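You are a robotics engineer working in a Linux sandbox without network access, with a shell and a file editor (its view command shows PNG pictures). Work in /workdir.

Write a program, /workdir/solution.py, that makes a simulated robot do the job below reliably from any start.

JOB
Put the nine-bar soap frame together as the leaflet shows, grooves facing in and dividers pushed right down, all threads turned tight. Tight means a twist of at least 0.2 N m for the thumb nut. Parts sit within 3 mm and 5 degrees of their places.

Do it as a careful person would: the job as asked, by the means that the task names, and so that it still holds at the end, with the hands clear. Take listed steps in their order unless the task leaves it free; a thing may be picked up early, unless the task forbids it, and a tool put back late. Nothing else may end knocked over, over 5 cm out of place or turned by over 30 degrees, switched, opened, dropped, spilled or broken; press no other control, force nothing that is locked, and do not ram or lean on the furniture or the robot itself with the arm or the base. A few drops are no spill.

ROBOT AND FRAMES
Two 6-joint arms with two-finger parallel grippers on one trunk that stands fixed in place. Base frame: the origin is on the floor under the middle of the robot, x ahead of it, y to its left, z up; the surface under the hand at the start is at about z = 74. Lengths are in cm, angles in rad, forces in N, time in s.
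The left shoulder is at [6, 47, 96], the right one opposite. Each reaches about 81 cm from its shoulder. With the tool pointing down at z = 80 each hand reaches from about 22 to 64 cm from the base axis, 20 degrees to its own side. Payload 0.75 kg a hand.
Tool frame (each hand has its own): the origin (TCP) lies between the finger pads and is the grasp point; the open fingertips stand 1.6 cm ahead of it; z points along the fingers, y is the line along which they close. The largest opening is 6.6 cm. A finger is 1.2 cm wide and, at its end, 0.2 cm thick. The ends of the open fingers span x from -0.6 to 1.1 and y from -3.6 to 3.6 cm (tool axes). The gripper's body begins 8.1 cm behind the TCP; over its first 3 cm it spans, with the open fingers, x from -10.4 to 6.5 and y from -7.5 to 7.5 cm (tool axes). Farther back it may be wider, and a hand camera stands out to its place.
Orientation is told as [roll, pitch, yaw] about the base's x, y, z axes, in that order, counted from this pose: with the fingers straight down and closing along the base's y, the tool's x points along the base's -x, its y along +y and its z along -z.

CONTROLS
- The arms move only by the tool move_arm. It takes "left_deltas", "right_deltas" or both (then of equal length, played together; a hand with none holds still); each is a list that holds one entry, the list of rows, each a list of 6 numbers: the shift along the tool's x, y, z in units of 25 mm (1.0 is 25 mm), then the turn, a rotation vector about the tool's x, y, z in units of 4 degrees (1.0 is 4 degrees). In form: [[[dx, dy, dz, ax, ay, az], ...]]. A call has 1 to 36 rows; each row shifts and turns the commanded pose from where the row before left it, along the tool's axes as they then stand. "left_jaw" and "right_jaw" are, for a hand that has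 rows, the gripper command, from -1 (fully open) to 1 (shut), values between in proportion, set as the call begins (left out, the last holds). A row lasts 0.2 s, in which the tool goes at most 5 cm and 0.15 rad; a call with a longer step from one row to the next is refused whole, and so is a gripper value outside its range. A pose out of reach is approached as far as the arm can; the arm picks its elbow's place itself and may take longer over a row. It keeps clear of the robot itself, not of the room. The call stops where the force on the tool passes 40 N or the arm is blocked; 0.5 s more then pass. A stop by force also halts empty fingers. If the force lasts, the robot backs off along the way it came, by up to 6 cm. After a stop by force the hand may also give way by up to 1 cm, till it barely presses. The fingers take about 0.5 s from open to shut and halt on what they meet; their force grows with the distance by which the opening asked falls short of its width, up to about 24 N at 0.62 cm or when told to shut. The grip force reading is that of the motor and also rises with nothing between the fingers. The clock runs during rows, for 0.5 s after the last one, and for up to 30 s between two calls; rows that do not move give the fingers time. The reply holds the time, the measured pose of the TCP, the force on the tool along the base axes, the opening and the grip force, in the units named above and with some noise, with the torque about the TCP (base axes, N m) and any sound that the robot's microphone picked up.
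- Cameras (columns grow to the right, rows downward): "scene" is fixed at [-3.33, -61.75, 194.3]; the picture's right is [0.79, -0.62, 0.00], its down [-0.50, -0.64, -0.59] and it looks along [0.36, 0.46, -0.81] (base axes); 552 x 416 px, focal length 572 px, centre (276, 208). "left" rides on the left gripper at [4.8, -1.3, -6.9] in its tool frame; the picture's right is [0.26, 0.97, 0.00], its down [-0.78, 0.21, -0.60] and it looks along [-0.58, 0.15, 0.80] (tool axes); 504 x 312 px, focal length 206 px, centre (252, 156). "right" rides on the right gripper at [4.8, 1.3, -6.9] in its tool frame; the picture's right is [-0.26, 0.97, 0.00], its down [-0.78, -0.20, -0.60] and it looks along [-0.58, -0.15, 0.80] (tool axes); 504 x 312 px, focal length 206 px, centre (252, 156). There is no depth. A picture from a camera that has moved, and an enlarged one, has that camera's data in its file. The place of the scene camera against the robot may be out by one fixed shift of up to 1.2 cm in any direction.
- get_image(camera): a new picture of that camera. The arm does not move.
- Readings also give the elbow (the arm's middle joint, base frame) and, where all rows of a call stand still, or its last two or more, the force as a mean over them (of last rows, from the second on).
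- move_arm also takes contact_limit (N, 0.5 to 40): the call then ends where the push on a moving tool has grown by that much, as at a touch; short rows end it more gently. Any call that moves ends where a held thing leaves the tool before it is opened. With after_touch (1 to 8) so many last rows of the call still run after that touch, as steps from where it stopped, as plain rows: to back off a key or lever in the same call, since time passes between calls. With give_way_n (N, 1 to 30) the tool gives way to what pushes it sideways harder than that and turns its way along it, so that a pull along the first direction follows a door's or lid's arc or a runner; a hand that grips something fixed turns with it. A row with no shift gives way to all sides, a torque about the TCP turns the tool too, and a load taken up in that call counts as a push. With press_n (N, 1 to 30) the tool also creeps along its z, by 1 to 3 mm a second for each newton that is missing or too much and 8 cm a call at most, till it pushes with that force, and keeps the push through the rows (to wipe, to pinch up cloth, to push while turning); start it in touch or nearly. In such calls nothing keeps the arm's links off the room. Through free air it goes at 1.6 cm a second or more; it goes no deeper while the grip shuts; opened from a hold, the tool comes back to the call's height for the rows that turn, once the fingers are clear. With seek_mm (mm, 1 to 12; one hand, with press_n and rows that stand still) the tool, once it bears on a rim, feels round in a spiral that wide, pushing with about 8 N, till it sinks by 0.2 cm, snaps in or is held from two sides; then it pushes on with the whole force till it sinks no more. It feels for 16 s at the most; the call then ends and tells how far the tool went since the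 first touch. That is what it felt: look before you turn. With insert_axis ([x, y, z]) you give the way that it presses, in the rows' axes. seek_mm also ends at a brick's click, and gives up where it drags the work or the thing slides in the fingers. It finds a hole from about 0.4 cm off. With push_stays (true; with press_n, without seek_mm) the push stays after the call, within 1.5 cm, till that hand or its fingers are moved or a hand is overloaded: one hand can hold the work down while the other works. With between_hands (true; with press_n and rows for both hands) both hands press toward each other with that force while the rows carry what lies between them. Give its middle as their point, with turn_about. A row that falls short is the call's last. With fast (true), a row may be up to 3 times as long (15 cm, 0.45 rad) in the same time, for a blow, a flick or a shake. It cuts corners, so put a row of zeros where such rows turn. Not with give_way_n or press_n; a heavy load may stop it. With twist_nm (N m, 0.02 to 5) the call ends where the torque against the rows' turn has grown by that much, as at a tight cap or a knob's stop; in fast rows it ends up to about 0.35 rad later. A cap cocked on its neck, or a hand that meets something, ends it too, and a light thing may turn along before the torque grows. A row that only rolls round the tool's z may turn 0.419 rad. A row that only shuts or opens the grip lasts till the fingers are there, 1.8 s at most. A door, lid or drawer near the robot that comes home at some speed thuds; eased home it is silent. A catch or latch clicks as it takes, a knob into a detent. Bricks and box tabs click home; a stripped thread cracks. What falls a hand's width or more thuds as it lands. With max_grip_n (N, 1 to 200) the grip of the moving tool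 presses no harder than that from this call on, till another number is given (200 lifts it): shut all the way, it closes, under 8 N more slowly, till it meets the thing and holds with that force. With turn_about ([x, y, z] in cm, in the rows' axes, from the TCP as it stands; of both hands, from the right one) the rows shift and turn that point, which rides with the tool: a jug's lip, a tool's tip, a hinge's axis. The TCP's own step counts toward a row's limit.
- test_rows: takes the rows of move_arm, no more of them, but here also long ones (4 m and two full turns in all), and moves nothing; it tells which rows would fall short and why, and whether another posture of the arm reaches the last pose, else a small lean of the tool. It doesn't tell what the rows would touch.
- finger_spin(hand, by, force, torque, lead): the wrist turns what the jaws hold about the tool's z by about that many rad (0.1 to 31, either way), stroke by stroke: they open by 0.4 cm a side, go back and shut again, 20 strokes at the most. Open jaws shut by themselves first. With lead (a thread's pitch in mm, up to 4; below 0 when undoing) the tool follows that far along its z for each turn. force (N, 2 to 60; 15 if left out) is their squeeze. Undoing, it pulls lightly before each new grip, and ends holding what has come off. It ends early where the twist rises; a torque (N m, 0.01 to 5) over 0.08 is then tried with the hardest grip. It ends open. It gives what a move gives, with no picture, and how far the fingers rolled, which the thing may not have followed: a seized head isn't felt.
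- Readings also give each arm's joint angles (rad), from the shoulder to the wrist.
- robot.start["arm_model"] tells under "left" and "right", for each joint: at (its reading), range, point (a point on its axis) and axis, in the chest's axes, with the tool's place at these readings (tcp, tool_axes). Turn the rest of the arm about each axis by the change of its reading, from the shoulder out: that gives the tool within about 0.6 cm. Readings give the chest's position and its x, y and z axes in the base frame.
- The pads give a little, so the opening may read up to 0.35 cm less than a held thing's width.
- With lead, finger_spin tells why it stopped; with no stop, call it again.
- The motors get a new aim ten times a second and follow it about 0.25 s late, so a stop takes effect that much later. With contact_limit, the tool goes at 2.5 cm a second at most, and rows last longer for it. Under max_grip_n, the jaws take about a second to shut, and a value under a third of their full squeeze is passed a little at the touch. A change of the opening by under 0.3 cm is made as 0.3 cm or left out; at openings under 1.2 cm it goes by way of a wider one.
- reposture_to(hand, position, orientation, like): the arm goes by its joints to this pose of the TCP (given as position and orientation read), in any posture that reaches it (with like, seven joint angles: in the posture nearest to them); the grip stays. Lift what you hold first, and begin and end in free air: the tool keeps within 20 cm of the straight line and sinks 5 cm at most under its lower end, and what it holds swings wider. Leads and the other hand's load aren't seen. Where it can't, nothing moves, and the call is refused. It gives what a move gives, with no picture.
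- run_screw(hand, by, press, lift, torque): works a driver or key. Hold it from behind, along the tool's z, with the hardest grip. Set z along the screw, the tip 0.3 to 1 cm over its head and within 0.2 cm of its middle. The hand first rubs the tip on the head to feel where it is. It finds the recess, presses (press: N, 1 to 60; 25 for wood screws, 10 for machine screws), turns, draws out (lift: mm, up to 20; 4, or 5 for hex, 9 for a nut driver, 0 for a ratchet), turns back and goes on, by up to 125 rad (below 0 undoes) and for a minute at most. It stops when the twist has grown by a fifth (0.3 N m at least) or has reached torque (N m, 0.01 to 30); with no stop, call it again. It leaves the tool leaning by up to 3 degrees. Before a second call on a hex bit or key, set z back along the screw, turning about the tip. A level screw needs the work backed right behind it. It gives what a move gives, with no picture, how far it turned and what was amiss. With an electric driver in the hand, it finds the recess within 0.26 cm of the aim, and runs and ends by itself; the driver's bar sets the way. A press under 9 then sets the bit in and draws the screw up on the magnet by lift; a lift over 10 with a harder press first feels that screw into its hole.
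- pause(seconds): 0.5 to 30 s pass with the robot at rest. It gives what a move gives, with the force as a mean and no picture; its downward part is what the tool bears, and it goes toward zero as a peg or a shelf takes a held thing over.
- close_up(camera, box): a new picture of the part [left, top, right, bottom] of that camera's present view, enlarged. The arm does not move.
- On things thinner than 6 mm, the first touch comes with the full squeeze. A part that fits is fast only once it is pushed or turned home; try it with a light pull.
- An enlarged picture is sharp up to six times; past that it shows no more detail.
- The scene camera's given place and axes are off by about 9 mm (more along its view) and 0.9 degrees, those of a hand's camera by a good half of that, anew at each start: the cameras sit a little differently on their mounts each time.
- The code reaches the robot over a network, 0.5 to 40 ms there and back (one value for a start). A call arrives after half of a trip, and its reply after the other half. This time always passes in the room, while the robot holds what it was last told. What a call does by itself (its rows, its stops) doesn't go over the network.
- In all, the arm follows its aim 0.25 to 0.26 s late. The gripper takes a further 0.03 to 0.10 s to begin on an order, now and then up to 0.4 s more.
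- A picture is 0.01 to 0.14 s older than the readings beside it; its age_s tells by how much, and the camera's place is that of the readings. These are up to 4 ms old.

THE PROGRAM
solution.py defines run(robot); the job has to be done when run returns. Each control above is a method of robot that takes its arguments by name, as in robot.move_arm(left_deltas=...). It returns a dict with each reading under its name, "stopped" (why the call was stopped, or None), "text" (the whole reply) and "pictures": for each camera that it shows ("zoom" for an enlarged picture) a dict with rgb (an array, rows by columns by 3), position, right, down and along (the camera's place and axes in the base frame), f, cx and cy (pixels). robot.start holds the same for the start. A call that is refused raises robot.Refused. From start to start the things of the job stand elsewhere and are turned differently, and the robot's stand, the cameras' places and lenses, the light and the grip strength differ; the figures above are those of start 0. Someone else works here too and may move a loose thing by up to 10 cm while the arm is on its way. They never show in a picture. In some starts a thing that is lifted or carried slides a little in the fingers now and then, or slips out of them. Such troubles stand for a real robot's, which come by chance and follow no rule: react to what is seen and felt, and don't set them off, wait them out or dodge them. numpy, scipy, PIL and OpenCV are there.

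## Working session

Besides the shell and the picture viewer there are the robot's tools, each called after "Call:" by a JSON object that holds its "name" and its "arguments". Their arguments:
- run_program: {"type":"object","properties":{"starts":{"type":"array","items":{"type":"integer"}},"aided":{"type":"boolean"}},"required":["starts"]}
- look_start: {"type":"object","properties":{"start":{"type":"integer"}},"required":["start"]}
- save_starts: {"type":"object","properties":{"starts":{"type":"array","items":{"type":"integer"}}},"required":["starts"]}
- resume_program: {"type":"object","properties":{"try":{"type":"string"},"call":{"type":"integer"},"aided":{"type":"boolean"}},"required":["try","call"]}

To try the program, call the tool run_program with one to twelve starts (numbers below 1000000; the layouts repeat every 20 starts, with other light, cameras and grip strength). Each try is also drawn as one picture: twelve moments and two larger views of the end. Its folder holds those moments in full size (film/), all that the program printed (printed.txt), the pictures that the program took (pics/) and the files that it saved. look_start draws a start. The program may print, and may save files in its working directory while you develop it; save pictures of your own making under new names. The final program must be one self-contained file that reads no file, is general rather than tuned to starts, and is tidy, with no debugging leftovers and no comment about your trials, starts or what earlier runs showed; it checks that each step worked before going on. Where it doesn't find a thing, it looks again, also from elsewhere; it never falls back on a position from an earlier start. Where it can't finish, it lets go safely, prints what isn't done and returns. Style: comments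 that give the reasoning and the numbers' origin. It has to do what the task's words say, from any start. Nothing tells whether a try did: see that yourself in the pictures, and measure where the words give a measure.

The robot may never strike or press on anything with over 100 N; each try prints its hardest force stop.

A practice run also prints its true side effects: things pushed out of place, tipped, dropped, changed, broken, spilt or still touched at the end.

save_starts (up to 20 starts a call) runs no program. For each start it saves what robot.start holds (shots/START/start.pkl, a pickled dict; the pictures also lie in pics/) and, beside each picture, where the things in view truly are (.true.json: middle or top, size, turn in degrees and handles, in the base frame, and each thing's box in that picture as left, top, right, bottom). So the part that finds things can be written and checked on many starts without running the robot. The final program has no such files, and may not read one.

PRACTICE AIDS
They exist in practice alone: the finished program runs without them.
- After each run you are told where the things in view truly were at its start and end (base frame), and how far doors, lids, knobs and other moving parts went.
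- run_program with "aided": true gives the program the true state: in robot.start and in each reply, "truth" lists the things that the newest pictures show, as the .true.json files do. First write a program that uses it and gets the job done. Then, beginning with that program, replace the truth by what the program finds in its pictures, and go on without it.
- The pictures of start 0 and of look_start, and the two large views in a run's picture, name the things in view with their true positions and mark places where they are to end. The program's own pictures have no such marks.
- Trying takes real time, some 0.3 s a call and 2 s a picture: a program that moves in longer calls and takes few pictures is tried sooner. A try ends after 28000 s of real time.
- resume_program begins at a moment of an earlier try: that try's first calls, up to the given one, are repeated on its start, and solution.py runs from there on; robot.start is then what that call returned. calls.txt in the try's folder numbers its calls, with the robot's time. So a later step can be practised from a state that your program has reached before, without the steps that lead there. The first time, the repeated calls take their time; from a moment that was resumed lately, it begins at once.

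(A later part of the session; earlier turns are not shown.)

```bash
cd /workdir && cat src/i_job.py
```

```text
# ---------------------------------------------------------------------------------------------
# The job
# ---------------------------------------------------------------------------------------------

ORDER = ('side', 'end', 'long divider', 'cross divider', 'bar', 'nut')
OVERHANGS = (1.0, 2.0, 3.0)     # how far the base may stand over the table's edge and still lie level
NEAREST_WALL = 24.5     # the open fingers need this room between a wall and the robot's own platform
# Survey of each side: aimed at (x, y) on the table from this azimuth, dip and distance.
SURVEY = ((42, 42, 0.0, 70, 36), (46, 25, -0.5, 62, 36), (42, 0, -0.9, 55, 38), (40, 30, -2.2, 70, 34))
MOST_TRIES = 18      # clearing the base's way takes up to 8 steps; a step that fails counts twice
RELAY_COST = 4.0    # setting a part down and taking it anew counts as much as a lean of 30 degrees
EASY_REACH = 57.0   # level distance from a shoulder at which the hand can still point straight down
MOST_TURN = 26 * DEG    # the base is left facing about the way it did
PITCH = 0.1         # the studs' thread, from how far a nut sinks in a turn
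MOST_TURNING = 55.0     # a nut that is dropped on runs down in about 40 rad
TIGHT = 0.2         # N m, as asked for
WRIST_FRICTION = 0.04   # N m, what the last joint reads while it spins a free nut


class Job(Hands):
    def __init__(self, robot):
        super().__init__(robot)
        self.seated = {kind: [None] * len(SEATS[kind]) for kind in ORDER}
        self.tight, self.twists, self.first_yaw = [], {}, None
        self.surveys, self.searches = 0, 0

    def loose(self, *kinds):
        return [part for part in self.all_of(*kinds) if part not in self.seated[part.kind]]

    def view_from(self, arm, target, azimuth, dip, distance):
        T = self.vantage(arm, target, distance, [sight(azimuth + off, dip * DEG) for off in (0, 0.3, -0.3, 0.6, -0.6)])
        if T is None:
            return []
        self.travel(arm, T, {arm: WIDEST})
        return [self.picture(arm.camera)]

    def survey(self):
        """Looks the table over for whatever is missing, each time from other sides."""
        turned, self.surveys = 0.7 * self.surveys, self.surveys + 1
        views = [self.picture(arm.camera) for arm in self.arms]
        for k, (x, y, azimuth, dip, distance) in enumerate(SURVEY):
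            for arm in self.arms:
                views += self.view_from(arm, np.array([x, arm.side * y, TABLE_Z]), arm.side * (azimuth - turned), dip, distance)
            if k in (0, len(SURVEY) - 1):
                views.insert(0, self.picture(self.scene_camera))
        self.take_stock(views)
        self.note('found', self.missing())
        if self.missing(*FIXTURES):
            raise Trouble(f'the {self.missing(*FIXTURES)[0]} is nowhere to be seen')
        if self.front is None:
            self.find_front(views)
            self.first_yaw, self.backdrop = yaw_of(self.base.T), [Body('floor', flat(self.front, 0, TABLE_Z))]
            # The leaflet stands behind the racks. Nothing has to be done there, so the arms simply keep out.
            racks = self.all_of('long rack', 'short rack')
            self.keep_off[0].put(flat(self.front, 0, TABLE_Z))
            self.keep_off += [Body('leaflet', flat(self.front + 41.0, np.mean([rack.at[1] for rack in racks]), TABLE_Z))]

    def review(self, views, near):
        """Checks the things round a spot against new pictures, and finds those anew that are no longer as they were."""
        def misfits(bodies, least):
            hits, count = self.tally(views, bodies)
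            return count.sum() > least and hits.sum() < 0.5 * count.sum()

        self.take_in(views, self.things)
        for fixture in self.all_of(*FIXTURES):
            if norm(fixture.at - near) < 30 and misfits(self.with_load(fixture), 150):
                self.refind(views, fixture)
        for part in self.loose(*ORDER):
            if not self.holder(part) and gap([part], [Body('nut', pose(near))], enough=15.0) < 15 and misfits([part], 40):
                self.note('gone', part)
                self.drop(part)
        self.take_stock(views)

    def relocate(self, lost):
        """Looks for a thing that isn't where it was, from close by and from several sides."""
        near, views = lost.middle * (1, 1, 0) + (TABLE_Z + 1) * Z, []
        if lost.kind in ORDER:
            self.seated[lost.kind] = [None if part is lost else part for part in self.seated[lost.kind]]
            self.drop(lost)
        arms = sorted(self.arms, key=lambda arm: (arm.held is not None, norm(arm.mount.at - near)))
        self.park(arms[1])
        self.searches += 1
        for arm, offs, distance in ((arms[0], (0.0, 1.2, -1.2), 29), (arms[1], (0.0,), 38), (arms[0], (2.4, -2.4), 33)):
            straight = np.arctan2(*(near - arm.mount.at)[1::-1]) + 0.4 * np.sin(2 * self.searches)
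            for off in offs if not arm.held else ():
                views += self.view_from(arm, near, straight + off, 65 if arm is arms[0] else 45, distance)
            self.park(arm)
            views += filter(None, [self.picture(self.scene_camera, near + 22 * np.array([X, Y, -X, -Y]))])
            self.review(views, near)
            self.note('relocated', lost, self.missing())
            if not self.missing(lost.kind):
                return

    def way_of_base(self, T):
        """Stand-ins for the base along its straight way to a pose."""
        start = self.base.T
        turning = wrap(yaw_of(T) - yaw_of(start))
        return [Body('base', flat(*(start[:3, 3] + share * (T[:3, 3] - start[:3, 3])), yaw_of(start) + share * turning))
                for share in np.linspace(0, 1, int(norm(T[:3, 3] - start[:3, 3]) / 1.5) + 2)[1:]]

    def remoteness(self, T):
        """How awkward it would be to reach all seats with the base at a pose, on the scale of a grip's cost.

        Beyond EASY_REACH the hand has to lean, and can only do so along the part that it holds.
        A divider can't be set down on the way, so it falls to the arm on its rack's side.
        """
        total = 0.0
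        for kind, seats in SEATS.items():
            racks = [rack for rack in self.all_of(*SLOTS) if kind == SLOTS[rack.kind][0][0]]
            arms = [min(self.arms, key=lambda arm: norm(arm.mount.at - rack.at)) for rack in racks] or self.arms
            for seat in seats:
                along, across = np.abs([apply(inverse(T @ seat), arm.mount.at)[:2] for arm in arms]).T
                if kind == 'nut':
                    along, across = np.hypot(along, across), 0 * across
                short = along - np.sqrt(np.maximum(EASY_REACH ** 2 - across ** 2, 0)) + 3 * np.maximum(across - EASY_REACH, 0)
                total += (max(short.min(), 0) / (4.0 if kind == 'nut' else 5.7)) ** 2
        return total

    def place_for_base(self):
        """The best place at the table's front to which the base can slide, and the loose parts in its way."""
        base, square = self.base, yaw_of(self.base.T) - wrap(yaw_of(self.base.T), np.pi / 2)
        fixed = self.all_of(*SLOTS)
        room = min(gap([base], fixed) - 0.2, 0.9)
        places = []
        for y, off, overhang in itertools.product(base.at[1] + np.arange(-10, 11), np.arange(-25, 26, 5) * DEG, OVERHANGS):
            T = flat(0, y, TABLE_Z, square + off)
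            T = shifted(T, (self.front - overhang - apply(T, base.shape.corners)[:, 0].min()) * X)
            T = shifted(T, max(NEAREST_WALL - min((T @ seat)[0, 3] for seat in SEATS['side'] + SEATS['end']), 0) * X)
            if abs(wrap(square + off - self.first_yaw)) < MOST_TURN:
                places.append((self.remoteness(T) + 4 * abs(off) + 0.1 * abs(y) + 1.0 * (overhang - OVERHANGS[0]), T))
        best = self.remoteness(base.T) - 2.0, None, []
        for cost, T in sorted(places, key=cost_of):
            if cost < best[0] and gap([Body('base', T)], fixed) > room and gap(self.way_of_base(T), fixed) > room:
                in_way = [part for part in self.loose(*ORDER) if gap(self.way_of_base(T), [part], enough=1.5) < 1.2]
                cost += sum(0.5 if part.kind == 'nut' else 1.5 for part in in_way)
                best = min(best, (cost, T, in_way), key=cost_of)
        return best[1:]

    def free_spots(self, part, keep_clear):
        """Level places where a part can wait: in its rack, or on the strip of table before the racks."""
        spots, racks = [], self.all_of('long rack', 'short rack')
        for rack in racks:
            spots += [rack.T @ flat(0, y, RACK_BOARD) @ HALF_TURN for kind, y in SLOTS[rack.kind] if kind == part.kind]
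            if part.kind == 'bar' and rack.kind == 'long rack':
                spots += [rack.T @ flat(0, y, BAR_RAIL) for y in (-10.2, -6.2)]
            if part.kind == 'nut':
                spots += [rack.T @ flat(x, -9.0, RACK_BOARD) for x in np.arange(-7.0, 8.0, 3.5)]
            if part.kind in ('bar', 'nut'):
                spots += [flat(self.front + 3.5, rack.at[1] + y, TABLE_Z, np.pi / 2) for y in np.arange(-12.0, 13.0, 3.0)
                          if part.kind == 'nut' or abs(y) < 4]
        others = [body for body in self.things if body is not part and body not in racks] + keep_clear
        return [T for T in spots if gap([Body(part.kind, T)], others) > (2.0 if part.kind == 'nut' else 1.5) and (
            part.kind in PLATES or gap([Body(part.kind, shifted(T, 0.15 * Z))], racks) > (0.1 if T[2, 3] > TABLE_Z else 1.0))]

    def stow(self, part, keep_clear):
        """Takes a loose part out of the way."""
        spots = sorted(self.free_spots(part, keep_clear), key=lambda T: norm(T[:3, 3] - part.at))
        # The nuts' place is by the right rack; one that waits on the left gives the left arm something within reach.
        plan = self.cheapest([(part, part.T)], [T for T in spots if T[1, 3] > self.base.at[1]][:4], self.arms)
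        if plan.cost > 4.0:
            plan = self.cheapest([(part, part.T)], spots[:6], self.arms)
        if plan is NO_PLAN:
            return self.turn_upright([part], spots)
        self.pick(plan)
        self.put_down(plan.arm, plan.goal, None)

    def lay_down(self, arm):
        """The last resort: lowers the held part onto the nearest free piece of table, however it hangs, and lets go."""
        part, spots = arm.held, []
        lowest = pose(-np.r_[part.middle[:2], apply(part.T, part.shape.points)[:, 2].min()])
        for x, y, yaw in itertools.product(np.arange(4, 36, 3), np.arange(-54, 55, 3), np.arange(-90, 91, 45) * DEG):
            T = flat(self.front + x, y, TABLE_Z, yaw) @ lowest
            if apply(T, part.corners)[:, 0].min() > self.front + 2:
                spots.append((norm(apply(T, part.middle) - part.middle) + 5 * strain(arm, T @ arm.hand.T), T @ arm.hand.T))
        for cost, T in sorted(spots, key=cost_of):
            if cost < np.inf and arm.gap_at(arm.joints_for(T), self.obstacles, WIDEST, table=False) > 1.0:
                self.travel(arm, arm.within_reach(shifted(T, 4.0 * Z)))
                self.line(arm, T, 0.7)
                return self.let_go(arm, None)
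        raise Trouble(f'there is no free place to put the {part.kind}')

    def turn_upright(self, parts, goals):
        """Passes a part that no single grip can bring to a goal from one hand to the other."""
        plan = min((self.meeting(part, goals)[0] for part in parts), key=cost_of)
        if plan is NO_PLAN and self.holder(parts[0]):
            self.lay_down(self.holder(parts[0]))
            raise Lost(parts[0])
        if plan is NO_PLAN:
            raise Trouble(f'no hand can bring a {parts[0].kind} from where it lies to where it has to go', *parts)
        self.pick(plan)
        self.hand_over(plan, goals)

    def grips_to_pull(self, goal):
        """A grip on a corner post for each hand, good both where the base is and at the goal; None if there is none."""
        base, options = self.base, []
        for arm in self.arms:
            there = self.grips_at(arm, base, goal)
            own = [(grip.cost + cost + there[grip] + 0.1 * ((base.T @ grip.T)[:3, 3] @ (1, -arm.side, 0)), grip)
                   for grip, cost in self.grips_at(arm, base, base.T).items() if grip in there]
            options.append([(cost, grip) for cost, grip in sorted(own, key=cost_of)[:24]
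                            if all(self.room(arm, base, T, grip) > 0.1 for T in (base.T, goal))])
        for pair in sorted(itertools.product(*options), key=lambda pair: pair[0][0] + pair[1][0]):
            if gap(*(grip.bodies(0.0, WIDEST) for _, grip in pair)) > 1.5:
                return {arm: grip for arm, (_, grip) in zip(self.arms, pair)}
        return None

    def pull_base(self, last_goal):
        """Both hands take a corner post each and slide the base to the goal, or as far toward it as one grip allows."""
        base, (left, right) = self.base, self.arms
        for goal in [stage.T for stage in reversed(self.way_of_base(last_goal))]:
            grips = self.grips_to_pull(goal)
            if grips:
                break
        else:
            raise Trouble('the hands cannot both reach the posts of the base')
        for arm, grip in grips.items():
            T, arm.goal = base.T @ grip.backed(6.0), base.T @ grip.T
            if arm is left:
                self.travel(arm, T, {arm: WIDEST})
            else:
                path = self.clear_way(arm, T) or self.park(arm) and self.clear_way(arm, T)
                if not path:
                    raise Trouble('the right arm has no clear way to the base')
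                self.follow({arm: path}, {arm: WIDEST})
            if not self.judge([self.picture(arm.camera)], base) and not self.measure(base):
                raise Lost(base)
        for arm, grip in grips.items():
            self.line(arm, base.T @ grip.backed(3.0), widths={arm: grip.opening + 0.4})
            self.settle(arm, base.T @ grip.backed(3.0), 0.2)
        self.follow({arm: arm.path_to(base.T @ grip.T, 1.0) for arm, grip in grips.items()})
        for arm, grip in grips.items():
            self.settle(arm, base.T @ grip.T)
            self.shut_on(arm, base, grip)
        holds = {arm: inverse(base.T) @ arm.hand.T for arm in self.arms}
        ends = np.array([hold[:3, 3] for hold in holds.values()])
        # The arms give some 2 cm under the pull, so their aims go on beyond the goal by what is still missing.
        aimed, missing = np.r_[base.at[:2], yaw_of(base.T)], np.ones(3)
        for _ in range(5):
            missing = np.r_[(goal[:3, 3] - base.at)[:2], wrap(yaw_of(goal) - yaw_of(base.T))]
            self.note('pull', missing, [arm.width for arm in self.arms])
            if norm(missing * (1, 1, 15)) < 0.6:
                break
            way = [flat(x, y, TABLE_Z, yaw) for x, y, yaw in aimed + np.outer(eased(int(norm(missing * (1, 1, 15))) + 4), missing)]
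            stopped = self.play({arm: [arm.joints_for(T @ holds[arm]) for T in way] for arm in self.arms}, rest=2)
            aimed = aimed + missing
            a, b = left.hand.at - right.hand.at, ends[0] - ends[1]
< truncated lines 249-320 >
..._seat(part, seat).ravel())
        if np.abs(self.off_seat(part, seat)).max() > 0.35:
            self.measure(part, 2.5)
            self.note('down seen', self.off_seat(part, seat).ravel())
        return np.abs(self.off_seat(part, seat)[:, 2]).max() < 0.35

    def insert(self, arm, seat):
        """Brings the held part into its seat. Where it catches, it is drawn out and lined up anew."""
        part, entry = arm.held, ENTRY[arm.held.kind]
        # A wall has guides on its outer side only, and its foot can catch on them; so it enters a little farther in.
        way_in = seat @ pose(0.12 * Y * (part.kind in WALLS))
        arm.goal = self.over(arm, seat, 0)
        self.travel(arm, arm.within_reach(self.over(arm, seat, entry + 3.0)))
        guides = apply(self.base.T @ pose(entry * Z) @ seat, part.shape.corners)
        self.stand_by(self.other(arm), guides, [self.over(arm, seat, height) for height in (entry + 0.7, entry + 3.0, 0)])
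        for _ in range(4):
            self.line_up(arm, way_in)
            if self.enter(arm, way_in) and self.push_home(arm, seat):
                return
            self.line(arm, shifted(arm.hand.T, (entry + 1.5 - self.off_seat(part, seat)[:, 2].min()) * Z), 1.0)
        raise Trouble(f'the {part.kind} does not go down between its guides')

    def book(self, part):
        """Notes a part as fitted if it sits in a free seat. A nut stands 0.6 cm high till it is turned down."""
        for k, seat in enumerate(SEATS[part.kind]):
            own = min((seat, seat @ HALF_TURN), key=lambda T: np.abs(self.off_seat(part, T)).max())
            miss = self.off_seat(part, own)
            if (self.seated[part.kind][k] is None and part.T[2, 2] > 0.98 and np.abs(miss[:, :2]).max() < 0.3
                    and np.abs(miss[:, 2]).max() < (1.0 if part.kind == 'nut' else 0.3)):
                self.note('seated', part.kind, miss.ravel(), truth_near(self, part))
                self.seated[part.kind][k] = part
                part.hand_to(self.base)
                if part.kind != 'nut':
                    # Its guides hold it to within a millimetre, which makes it a landmark for the next parts.
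                    part.local = seat
                    self.belief.reset(part, doubt((0.06, 0.04, 0.02), (0.7, 0.1, 0.2)))
                return True
        return False

    def fit_next(self, kind):
        """Brings one more part of a kind to a free seat, or at least a step nearer to it."""
        base = self.base
        # A part that lies in or on the frame would be in the way of the others, so it comes first.
        parts = self.loose(kind)
        parts = list(filter(self.holder, parts)) or [part for part in parts if self.over_base(part.middle)] or parts
        starts = [(part, part.T) for part in parts]
        free = [k for k, part in enumerate(self.seated[kind]) if part is None]
        goals, relays = [base.T @ SEATS[kind][k] for k in free], [base.T @ T for T in RELAYS.get(kind, ())]
        relays = [T for T in relays if gap([Body(kind, shifted(T, 0.3 * Z))], self.loose(kind)) > 0.5]
        plan = direct = self.cheapest(starts, goals, self.arms)
        for arm, T in itertools.product(self.arms, relays):
            first = self.cheapest(starts, [T], [arm]) if plan.cost > RELAY_COST + 1.0 else NO_PLAN
            if first.cost + RELAY_COST < plan.cost:
                onward = min((self.cheapest([(Body(kind), first.goal)], goals, [next_arm]) for next_arm in self.arms), key=cost_of)
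                plan = min(plan, first._replace(cost=first.cost + RELAY_COST + onward.cost), key=cost_of)
        if plan.cost == np.inf:
            return self.stow(parts[0], []) if self.holder(parts[0]) else self.turn_upright(parts, goals + relays)
        arm, part, seat = plan.arm, plan.part, inverse(base.T) @ plan.goal
        self.note('plan', kind, arm.name, round(plan.cost, 1), plan is direct, show(plan.grip.T))
        self.pick(plan)
        if plan is not direct:
            return self.put_down(arm, base.T @ seat, base)
        self.insert(arm, seat)
        self.let_go(arm, base)
        part.put(base.T @ seat @ pose(0.6 * Z * (kind == 'nut')))
        self.belief.reset(part, doubt((0.1, 0.1, 0.25), (1.5, 1.0, 0.4)))
        if not self.measure(part, 0.0):
            raise Lost(part)
        if not self.book(part):
            raise Trouble(f'the {kind} does not sit in its place: {self.off_seat(part, seat)}')

    def strokes_for(self, arm, nut):
        """For each lean of the hand, the longest clockwise stroke with a nut on its stud: (cost, arm, grip, angles).

        Upright, the wrist gives nearly a full turn. At a far stud the hand has to lean, which leaves a part of one.
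        """
        strokes = []
        for lean in np.outer((0, 8, 16, 23, 30, 36, 42), (DEG, -DEG)).ravel()[1:]:
            grip, runs, last = Grip(0.65 * Z, -Z, Y, lean, 2.6, 0), [[]], np.zeros(6)
            for angle in -np.arange(72) * 10 * DEG:
                U = flat(*nut.at, angle) @ grip.T
                q, fits = arm.joints_for(U), strain(arm, U) < 1.5
                runs += [[]] * bool(not fits or np.abs(q - last).max() > 0.6)
                runs[-1], last = runs[-1] + [angle] * bool(fits), q
            angles = max(runs, key=len)
            if len(angles) > 3:
                strokes.append((-(len(angles) - 1) * (1 - 1.3 * lean ** 2), arm, grip, angles))
        return strokes

    def is_tight(self, nut):
        """Whether the wrist has felt a nut tight: once by a wide margin, or three times by a smaller one.

        A reading is good to about 0.03 N m. Between 0.25 and 0.6 N m, by the nut's angle, the fingers slip round it.
        """
        twists = np.sort(self.twists.get(nut, []) + [0.0] * 3)
        return twists[-1] > TIGHT + 0.15 or twists[-3] > TIGHT + 0.05

    def tighten(self, nut, seat):
        """Runs a nut down its stud, stroke by stroke, till the wrist feels it tight."""
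        base = self.base
        for _, arm, grip, angles in sorted((own for arm in self.arms for own in self.strokes_for(arm, nut)), key=cost_of):
            if all(self.room(arm, nut, flat(*nut.at, angle), grip) > 0.1 for angle in angles[::3]):
                break
        else:
            raise Trouble('no hand can turn the nut on this stud')
        first, last, upright = angles[0], angles[-1], -grip.T[2, 2]
        height, turned, angle = np.clip(self.off_seat(nut, seat)[0, 2], 0, 0.65), 0.0, first
        self.note('tighten', arm.name, show(grip.T), round(first - last, 2), height)

        def at(angle, lift=0.0):
            sunk = min(turned * PITCH / (2 * np.pi), height)
            return flat(*apply(base.T, seat[:3, 3] + (height - sunk + lift) * Z), angle) @ grip.T

        def arc(start, end, pace, lift=0.0):
            return [arm.joints_for(at(angle, lift)) for angle in np.linspace(start, end, int(abs(end - start) / pace) + 2)[1:]]

        arm.goal = at(first)
        self.travel(arm, arm.within_reach(at(first, 4.0)), {arm: WIDEST})
        self.stand_by(self.other(arm), nut.corners, [at(angle) for angle in np.linspace(first, last, 9)])
        if not self.measure(nut) and nut not in self.twists:
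            raise Lost(nut)
        self.line(arm, at(first), 1.0, {arm: grip.opening})
        while not self.is_tight(nut) and turned < MOST_TURNING:
            self.settle(arm, at(angle))
            self.shut_on(arm, nut, grip)
            twists, walked = self.twists.setdefault(nut, []), 0.0
            # Fingers that slip round a snug nut walk off it sideways, and have to take hold anew in time.
            while not self.is_tight(nut) and angle > last + 0.05 and walked < 0.35:
                # Once the nut bears, the twist grows by up to 0.5 N m per rad; so it is read after every short piece.
                bears = max(twists[-6:], default=0.0) > 0.1
                piece = min(0.2 if bears else max((height - 0.18) * 2 * np.pi / PITCH - turned, 0.7), angle - last)
                aims = arm.aims_along(arc(angle, angle - piece, 0.3 if first - last > 5.0 else 0.15, -0.1))[:-1]
                if self.play({arm: aims}, rest=0, fast=True) or arm.width < 2.0:
                    raise Trouble('the fingers came off the nut')
                angle, turned = angle - piece, turned + piece
                twists.append((-arm.torque @ arm.hand.T[:3, 2] - WRIST_FRICTION * (upright > 0.98)) / upright)
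                walked = abs(step_between(at(angle), arm.hand.T)[0]) * (bears or twists[-1] > 0.1)
                if bears or twists[-1] > 0.1: self.note('twist', round(turned, 1), round(twists[-1], 2), arm.width, show(inverse(at(angle)) @ arm.hand.T))
            self.play({arm: [arm.q]}, {arm: grip.opening}, rest=2)
            if not self.is_tight(nut):
                if angle < last + 0.6:
                    self.follow({arm: arc(angle, first, 0.3)}, fast=True)
                    angle = first
                self.belief.loosen(base, NUDGED * (0.5, 0.5, 0, 0, 0, 0.5) * (3 if walked else 1))
                self.belief.loosen(nut, doubt((0.01, 0.01, 0.1), (0.1, 0.1, 15.0)))
                self.fit(list(filter(None, [self.picture(self.other(arm).camera, base.corners)])))
        self.back_off(arm, grip.opening)
        nut.local = seat @ pose(max(height - turned * PITCH / (2 * np.pi), 0) * Z)
        self.belief.reset(nut, doubt((0.03, 0.03, 0.25), (0.5, 0.5, 15.0)))
        self.belief.loosen(base, NUDGED * (2, 2, 0, 0, 0, 2))
        self.measure(nut, 0.0)
        self.note('tight', round(turned, 1), np.sort(self.twists[nut])[-3:], self.off_seat(nut, seat)[0], truth_near(self, nut))
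        if not self.is_tight(nut) or self.off_seat(nut, seat)[0, 2] > 0.3:
            del self.twists[nut][:]
            raise Trouble(f'after {turned:.0f} rad the nut is not tight on its bar')
        self.tight.append(nut)

    def next_step(self):
        """Does the first thing that is still to be done; False when nothing is."""
        for arm in self.arms:
            arm.goal = None
        if self.front is None or self.surveys < 2 and self.missing() and not any(self.seated['side']):
            self.survey()
            return True
        if not any(self.seated['side']) and not any(part.parent is self.base or self.holder(part) for part in self.all_of('side')):
            goal, in_way = self.place_for_base()
            self.note('base goal', goal is not None and show(goal), in_way)
            in_way = [arm.held for arm in self.arms if arm.held] or in_way
            if in_way:
                self.stow(in_way[0], self.way_of_base(self.base.T if goal is None else goal))
                return True
            if goal is not None:
                self.pull_base(goal)
                return True
        for kind in ORDER:
            if None in self.seated[kind]:
                if self.loose(kind):
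                    self.fit_next(kind)
                else:
                    self.survey()
                    if not self.loose(kind):
                        raise Trouble(f'a {kind} is nowhere to be seen')
                return True
        for nut, seat in zip(self.seated['nut'], SEATS['nut']):
            if nut not in self.tight:
                self.tighten(nut, seat)
                return True
        return False

    def draw_clear(self):
        """Lifts the hands out of whatever they were at. Gives the parts that have slipped out of them."""
        self.call('pause', seconds=1.0)
        slipped = []
        for arm in self.arms:
            if self.has_slipped(arm):
                arm.held.hand_to(None)
                slipped, arm.held = slipped + [arm.held], None
        low = [arm for arm in self.arms if arm.hand.at[2] < TABLE_Z + 13]
        for arm in low:
            arm.aim = arm.q
            if not arm.held:
                self.jaws(arm, min(arm.width + 1.2, WIDEST))
        for arm in low:
            if arm.held:
                self.line(arm, arm.within_reach(shifted(arm.hand.T, 6.0 * Z)), 1.0)
            else:
                self.back_off(arm, arm.width)
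        return slipped

    def recover(self, trouble):
        """After a step went wrong: draws the hands clear and looks for whatever went missing."""
        for arm in self.arms:
            arm.failures += [] if arm.goal is None else [arm.goal]
            arm.goal = None
        lost = self.draw_clear() + trouble.parts
        # The fault may also lie in what has been learnt about the arms and the cameras.
        self.distrust(0.3 if any(part.kind == 'base' for part in lost) else 0.08)
        for part in dict.fromkeys(lost):
            if not self.holder(part) and part in self.things:
                self.relocate(part)
        for part in self.loose(*ORDER):
            if not self.holder(part):
                self.book(part)

    def progress(self):
        return len(self.tight) + sum(part is not None for parts in self.seated.values() for part in parts)

    def work(self):
        """Works through the steps. Gives the last trouble if MOST_TRIES steps in a row have added nothing to the frame."""
        pending, last, tries, reached = None, None, 0, 0
        while tries < MOST_TRIES:
            try:
                if pending:
                    handled, pending = pending, None
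                    self.recover(handled)
                if not self.next_step():
                    return None
                self.checkpoint()
            except Trouble as trouble:
                self.note('TROUBLE', trouble)
                pending, last, tries = trouble, trouble, tries + 1
            tries, reached = (tries + 1 if self.progress() <= reached else 0), max(reached, self.progress())
        return last or Trouble('the parts could not be brought nearer to their places')

    def withdraw(self):
        """Puts down whatever is still in a hand, and draws both arms back."""
        for attempt in range(4):
            with contextlib.suppress(Trouble):
                self.draw_clear()
                for arm in self.arms:
                    if arm.held and attempt == 0:
                        self.stow(arm.held, [])
                    if arm.held:
                        self.lay_down(arm)
                for arm in self.arms:
                    self.park(arm)
                return

    def undone(self):
        return [f'{parts.count(None)} {kind}(s) not in place' for kind, parts in self.seated.items() if None in parts] + [
            f'{STOCK["nut"] - len(self.tight)} nut(s) not tight'] * (len(self.tight) < STOCK['nut'])


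def do_job(job):
    try:
        trouble = job.work()
    except Exception as error:      # whatever went wrong, the hands still have to let go and draw back
        trouble = error
    job.withdraw()
    if trouble:
        print(f'Not done: {", ".join(job.undone())}. Last trouble: {trouble}.')
    else:
        print('The frame is together and all nuts are tight.')


def run(robot):
    do_job(Job(robot))
```

```bash
cd /workdir && sed -n 245,324p src/i_job.py
```

```text
            way = [flat(x, y, TABLE_Z, yaw) for x, y, yaw in aimed + np.outer(eased(int(norm(missing * (1, 1, 15))) + 4), missing)]
            stopped = self.play({arm: [arm.joints_for(T @ holds[arm]) for T in way] for arm in self.arms}, rest=2)
            aimed = aimed + missing
            a, b = left.hand.at - right.hand.at, ends[0] - ends[1]
            T = flat(0, 0, TABLE_Z, np.arctan2(a[1], a[0]) - np.arctan2(b[1], b[0]))
            base.put(shifted(T, ((left.hand.at + right.hand.at) / 2 - apply(T, ends.mean(0))) * (1, 1, 0)))
            if stopped or norm(aimed[:2] - base.at[:2]) > 7.0:
                break
        self.play({arm: list(np.linspace(arm.aim, arm.q, 4)) for arm in self.arms})
        self.play({arm: [] for arm in self.arms}, {arm: grip.opening + 0.4 for arm, grip in grips.items()}, rest=3)
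        self.follow({arm: arm.path_to(shifted(arm.hand.T, 6.0 * Z), 1.0) for arm in self.arms})
        self.play({arm: [] for arm in self.arms}, {arm: WIDEST for arm in self.arms}, rest=2)
        self.belief.reset(base, doubt((0.5, 0.5, 0.01), (0.02, 0.02, 2.0)))
        if not self.measure(base):
            raise Lost(base)
        self.note('base at', base.at, yaw_of(base.T) / DEG)

    def off_seat(self, part, seat):
        """How far each end of a part's foot is from its place, in the seat's axes."""
        ends = np.array([X, -X]) * (part.shape.size[0] / 2 if part.kind != 'nut' else 0)
        return apply(inverse(self.base.T @ seat) @ part.T, ends) - ends

    def over(self, arm, seat, height):
        """The hand's pose at which the held part hangs so high over a seat."""
        return self.carried_to(arm, self.base.T @ pose(height * Z) @ seat)

    def line_up(self, arm, seat):
        """Looks and corrects till the held part hangs level, 7 mm over its guides, and a new look changes nothing."""
        part, height = arm.held, ENTRY[arm.held.kind] + 0.7
        self.belief.loosen(self.base, NUDGED * (1, 1, 0, 0, 0, 0.5))
        for _ in range(4):
            before = self.off_seat(part, seat)
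            self.measure_held(arm)
            miss = self.off_seat(part, seat)
            self.note('over', part.kind, miss.ravel())
            if arm.margin(arm.joints_for(self.over(arm, seat, 0))) < 0 or self.room(arm, part, self.base.T @ seat, arm.grip) < -0.2:
                raise Trouble(f'the {part.kind} has turned in the fingers so that it cannot be put in')
            if np.abs(miss - before)[:, :2].max() < 0.15 and np.abs(miss - height * Z).max() < 0.5:
                break
            self.line(arm, self.over(arm, seat, height), 1.0)

    def enter(self, arm, seat):
        """Lowers the held part past the chamfers of its guides. Gives whether both its ends are seen to be in."""
        part, entry = arm.held, ENTRY[arm.held.kind]
        inside = entry - (0.45 if part.kind == 'nut' else 0.9)
        # The joints stick and slip by a millimetre, so the part only starts down while the readings have it in line.
        heights = [np.inf] * 3
        for _ in range(16):
            miss = self.off_seat(part, seat)
            self.note('servo', miss.ravel())
            height, in_line = miss[:, 2].min(), np.abs(miss[:, :2]).max() < 0.09
            sinking = in_line or height < entry + 0.15
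            heights = heights + [height] if sinking else [np.inf] * 3
            # Each step that is blocked adds to the push, so three of them are enough.
            if miss[:, 2].max() < inside or sinking and height > heights[-4] - 0.08:
                break
            self.follow({arm: [arm.joints_for(self.over(arm, seat, height - 0.5 if sinking else entry + 0.4))]})
        self.measure_held(arm, 2.5)
        miss = self.off_seat(part, seat)
        self.note('entered', miss.ravel())
        return miss[:, 2].max() < inside + 0.2 and np.ptp(miss[:, 2]) < 0.35 and np.abs(miss[:, :2]).max() < 0.3

    def push_home(self, arm, seat):
        """Lowers the held part along its guides and pushes it down. Gives whether it got there.

        If one end catches, the part turns between the fingertips and wedges, some 2 cm short and 0.5 cm to one side.
        """
        part = arm.held
        if part.kind == 'nut':
            self.line(arm, self.over(arm, seat, 0.5), 0.5)
            return True
        self.line(arm, self.over(arm, seat, -0.4), 0.7)
        if self.off_seat(part, seat)[:, 2].min() < 1.0:
            # The arm is a spring of 3 to 20 N per cm, by its posture: aiming 1.3 cm deeper is a firm, safe push.
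            self.play({arm: [arm.joints_for(self.over(arm, seat, -depth)) for depth in (0.8, 1.3, 1.3, 1.3, 0.6, 0.0)]})
        self.note('down', self.off_seat(part, seat).ravel())
        if np.abs(self.off_seat(part, seat)).max() > 0.35:
            self.measure(part, 2.5)
            self.note('down seen', self.off_seat(part, seat).ravel())
        return np.abs(self.off_seat(part, seat)[:, 2]).max() < 0.35
```

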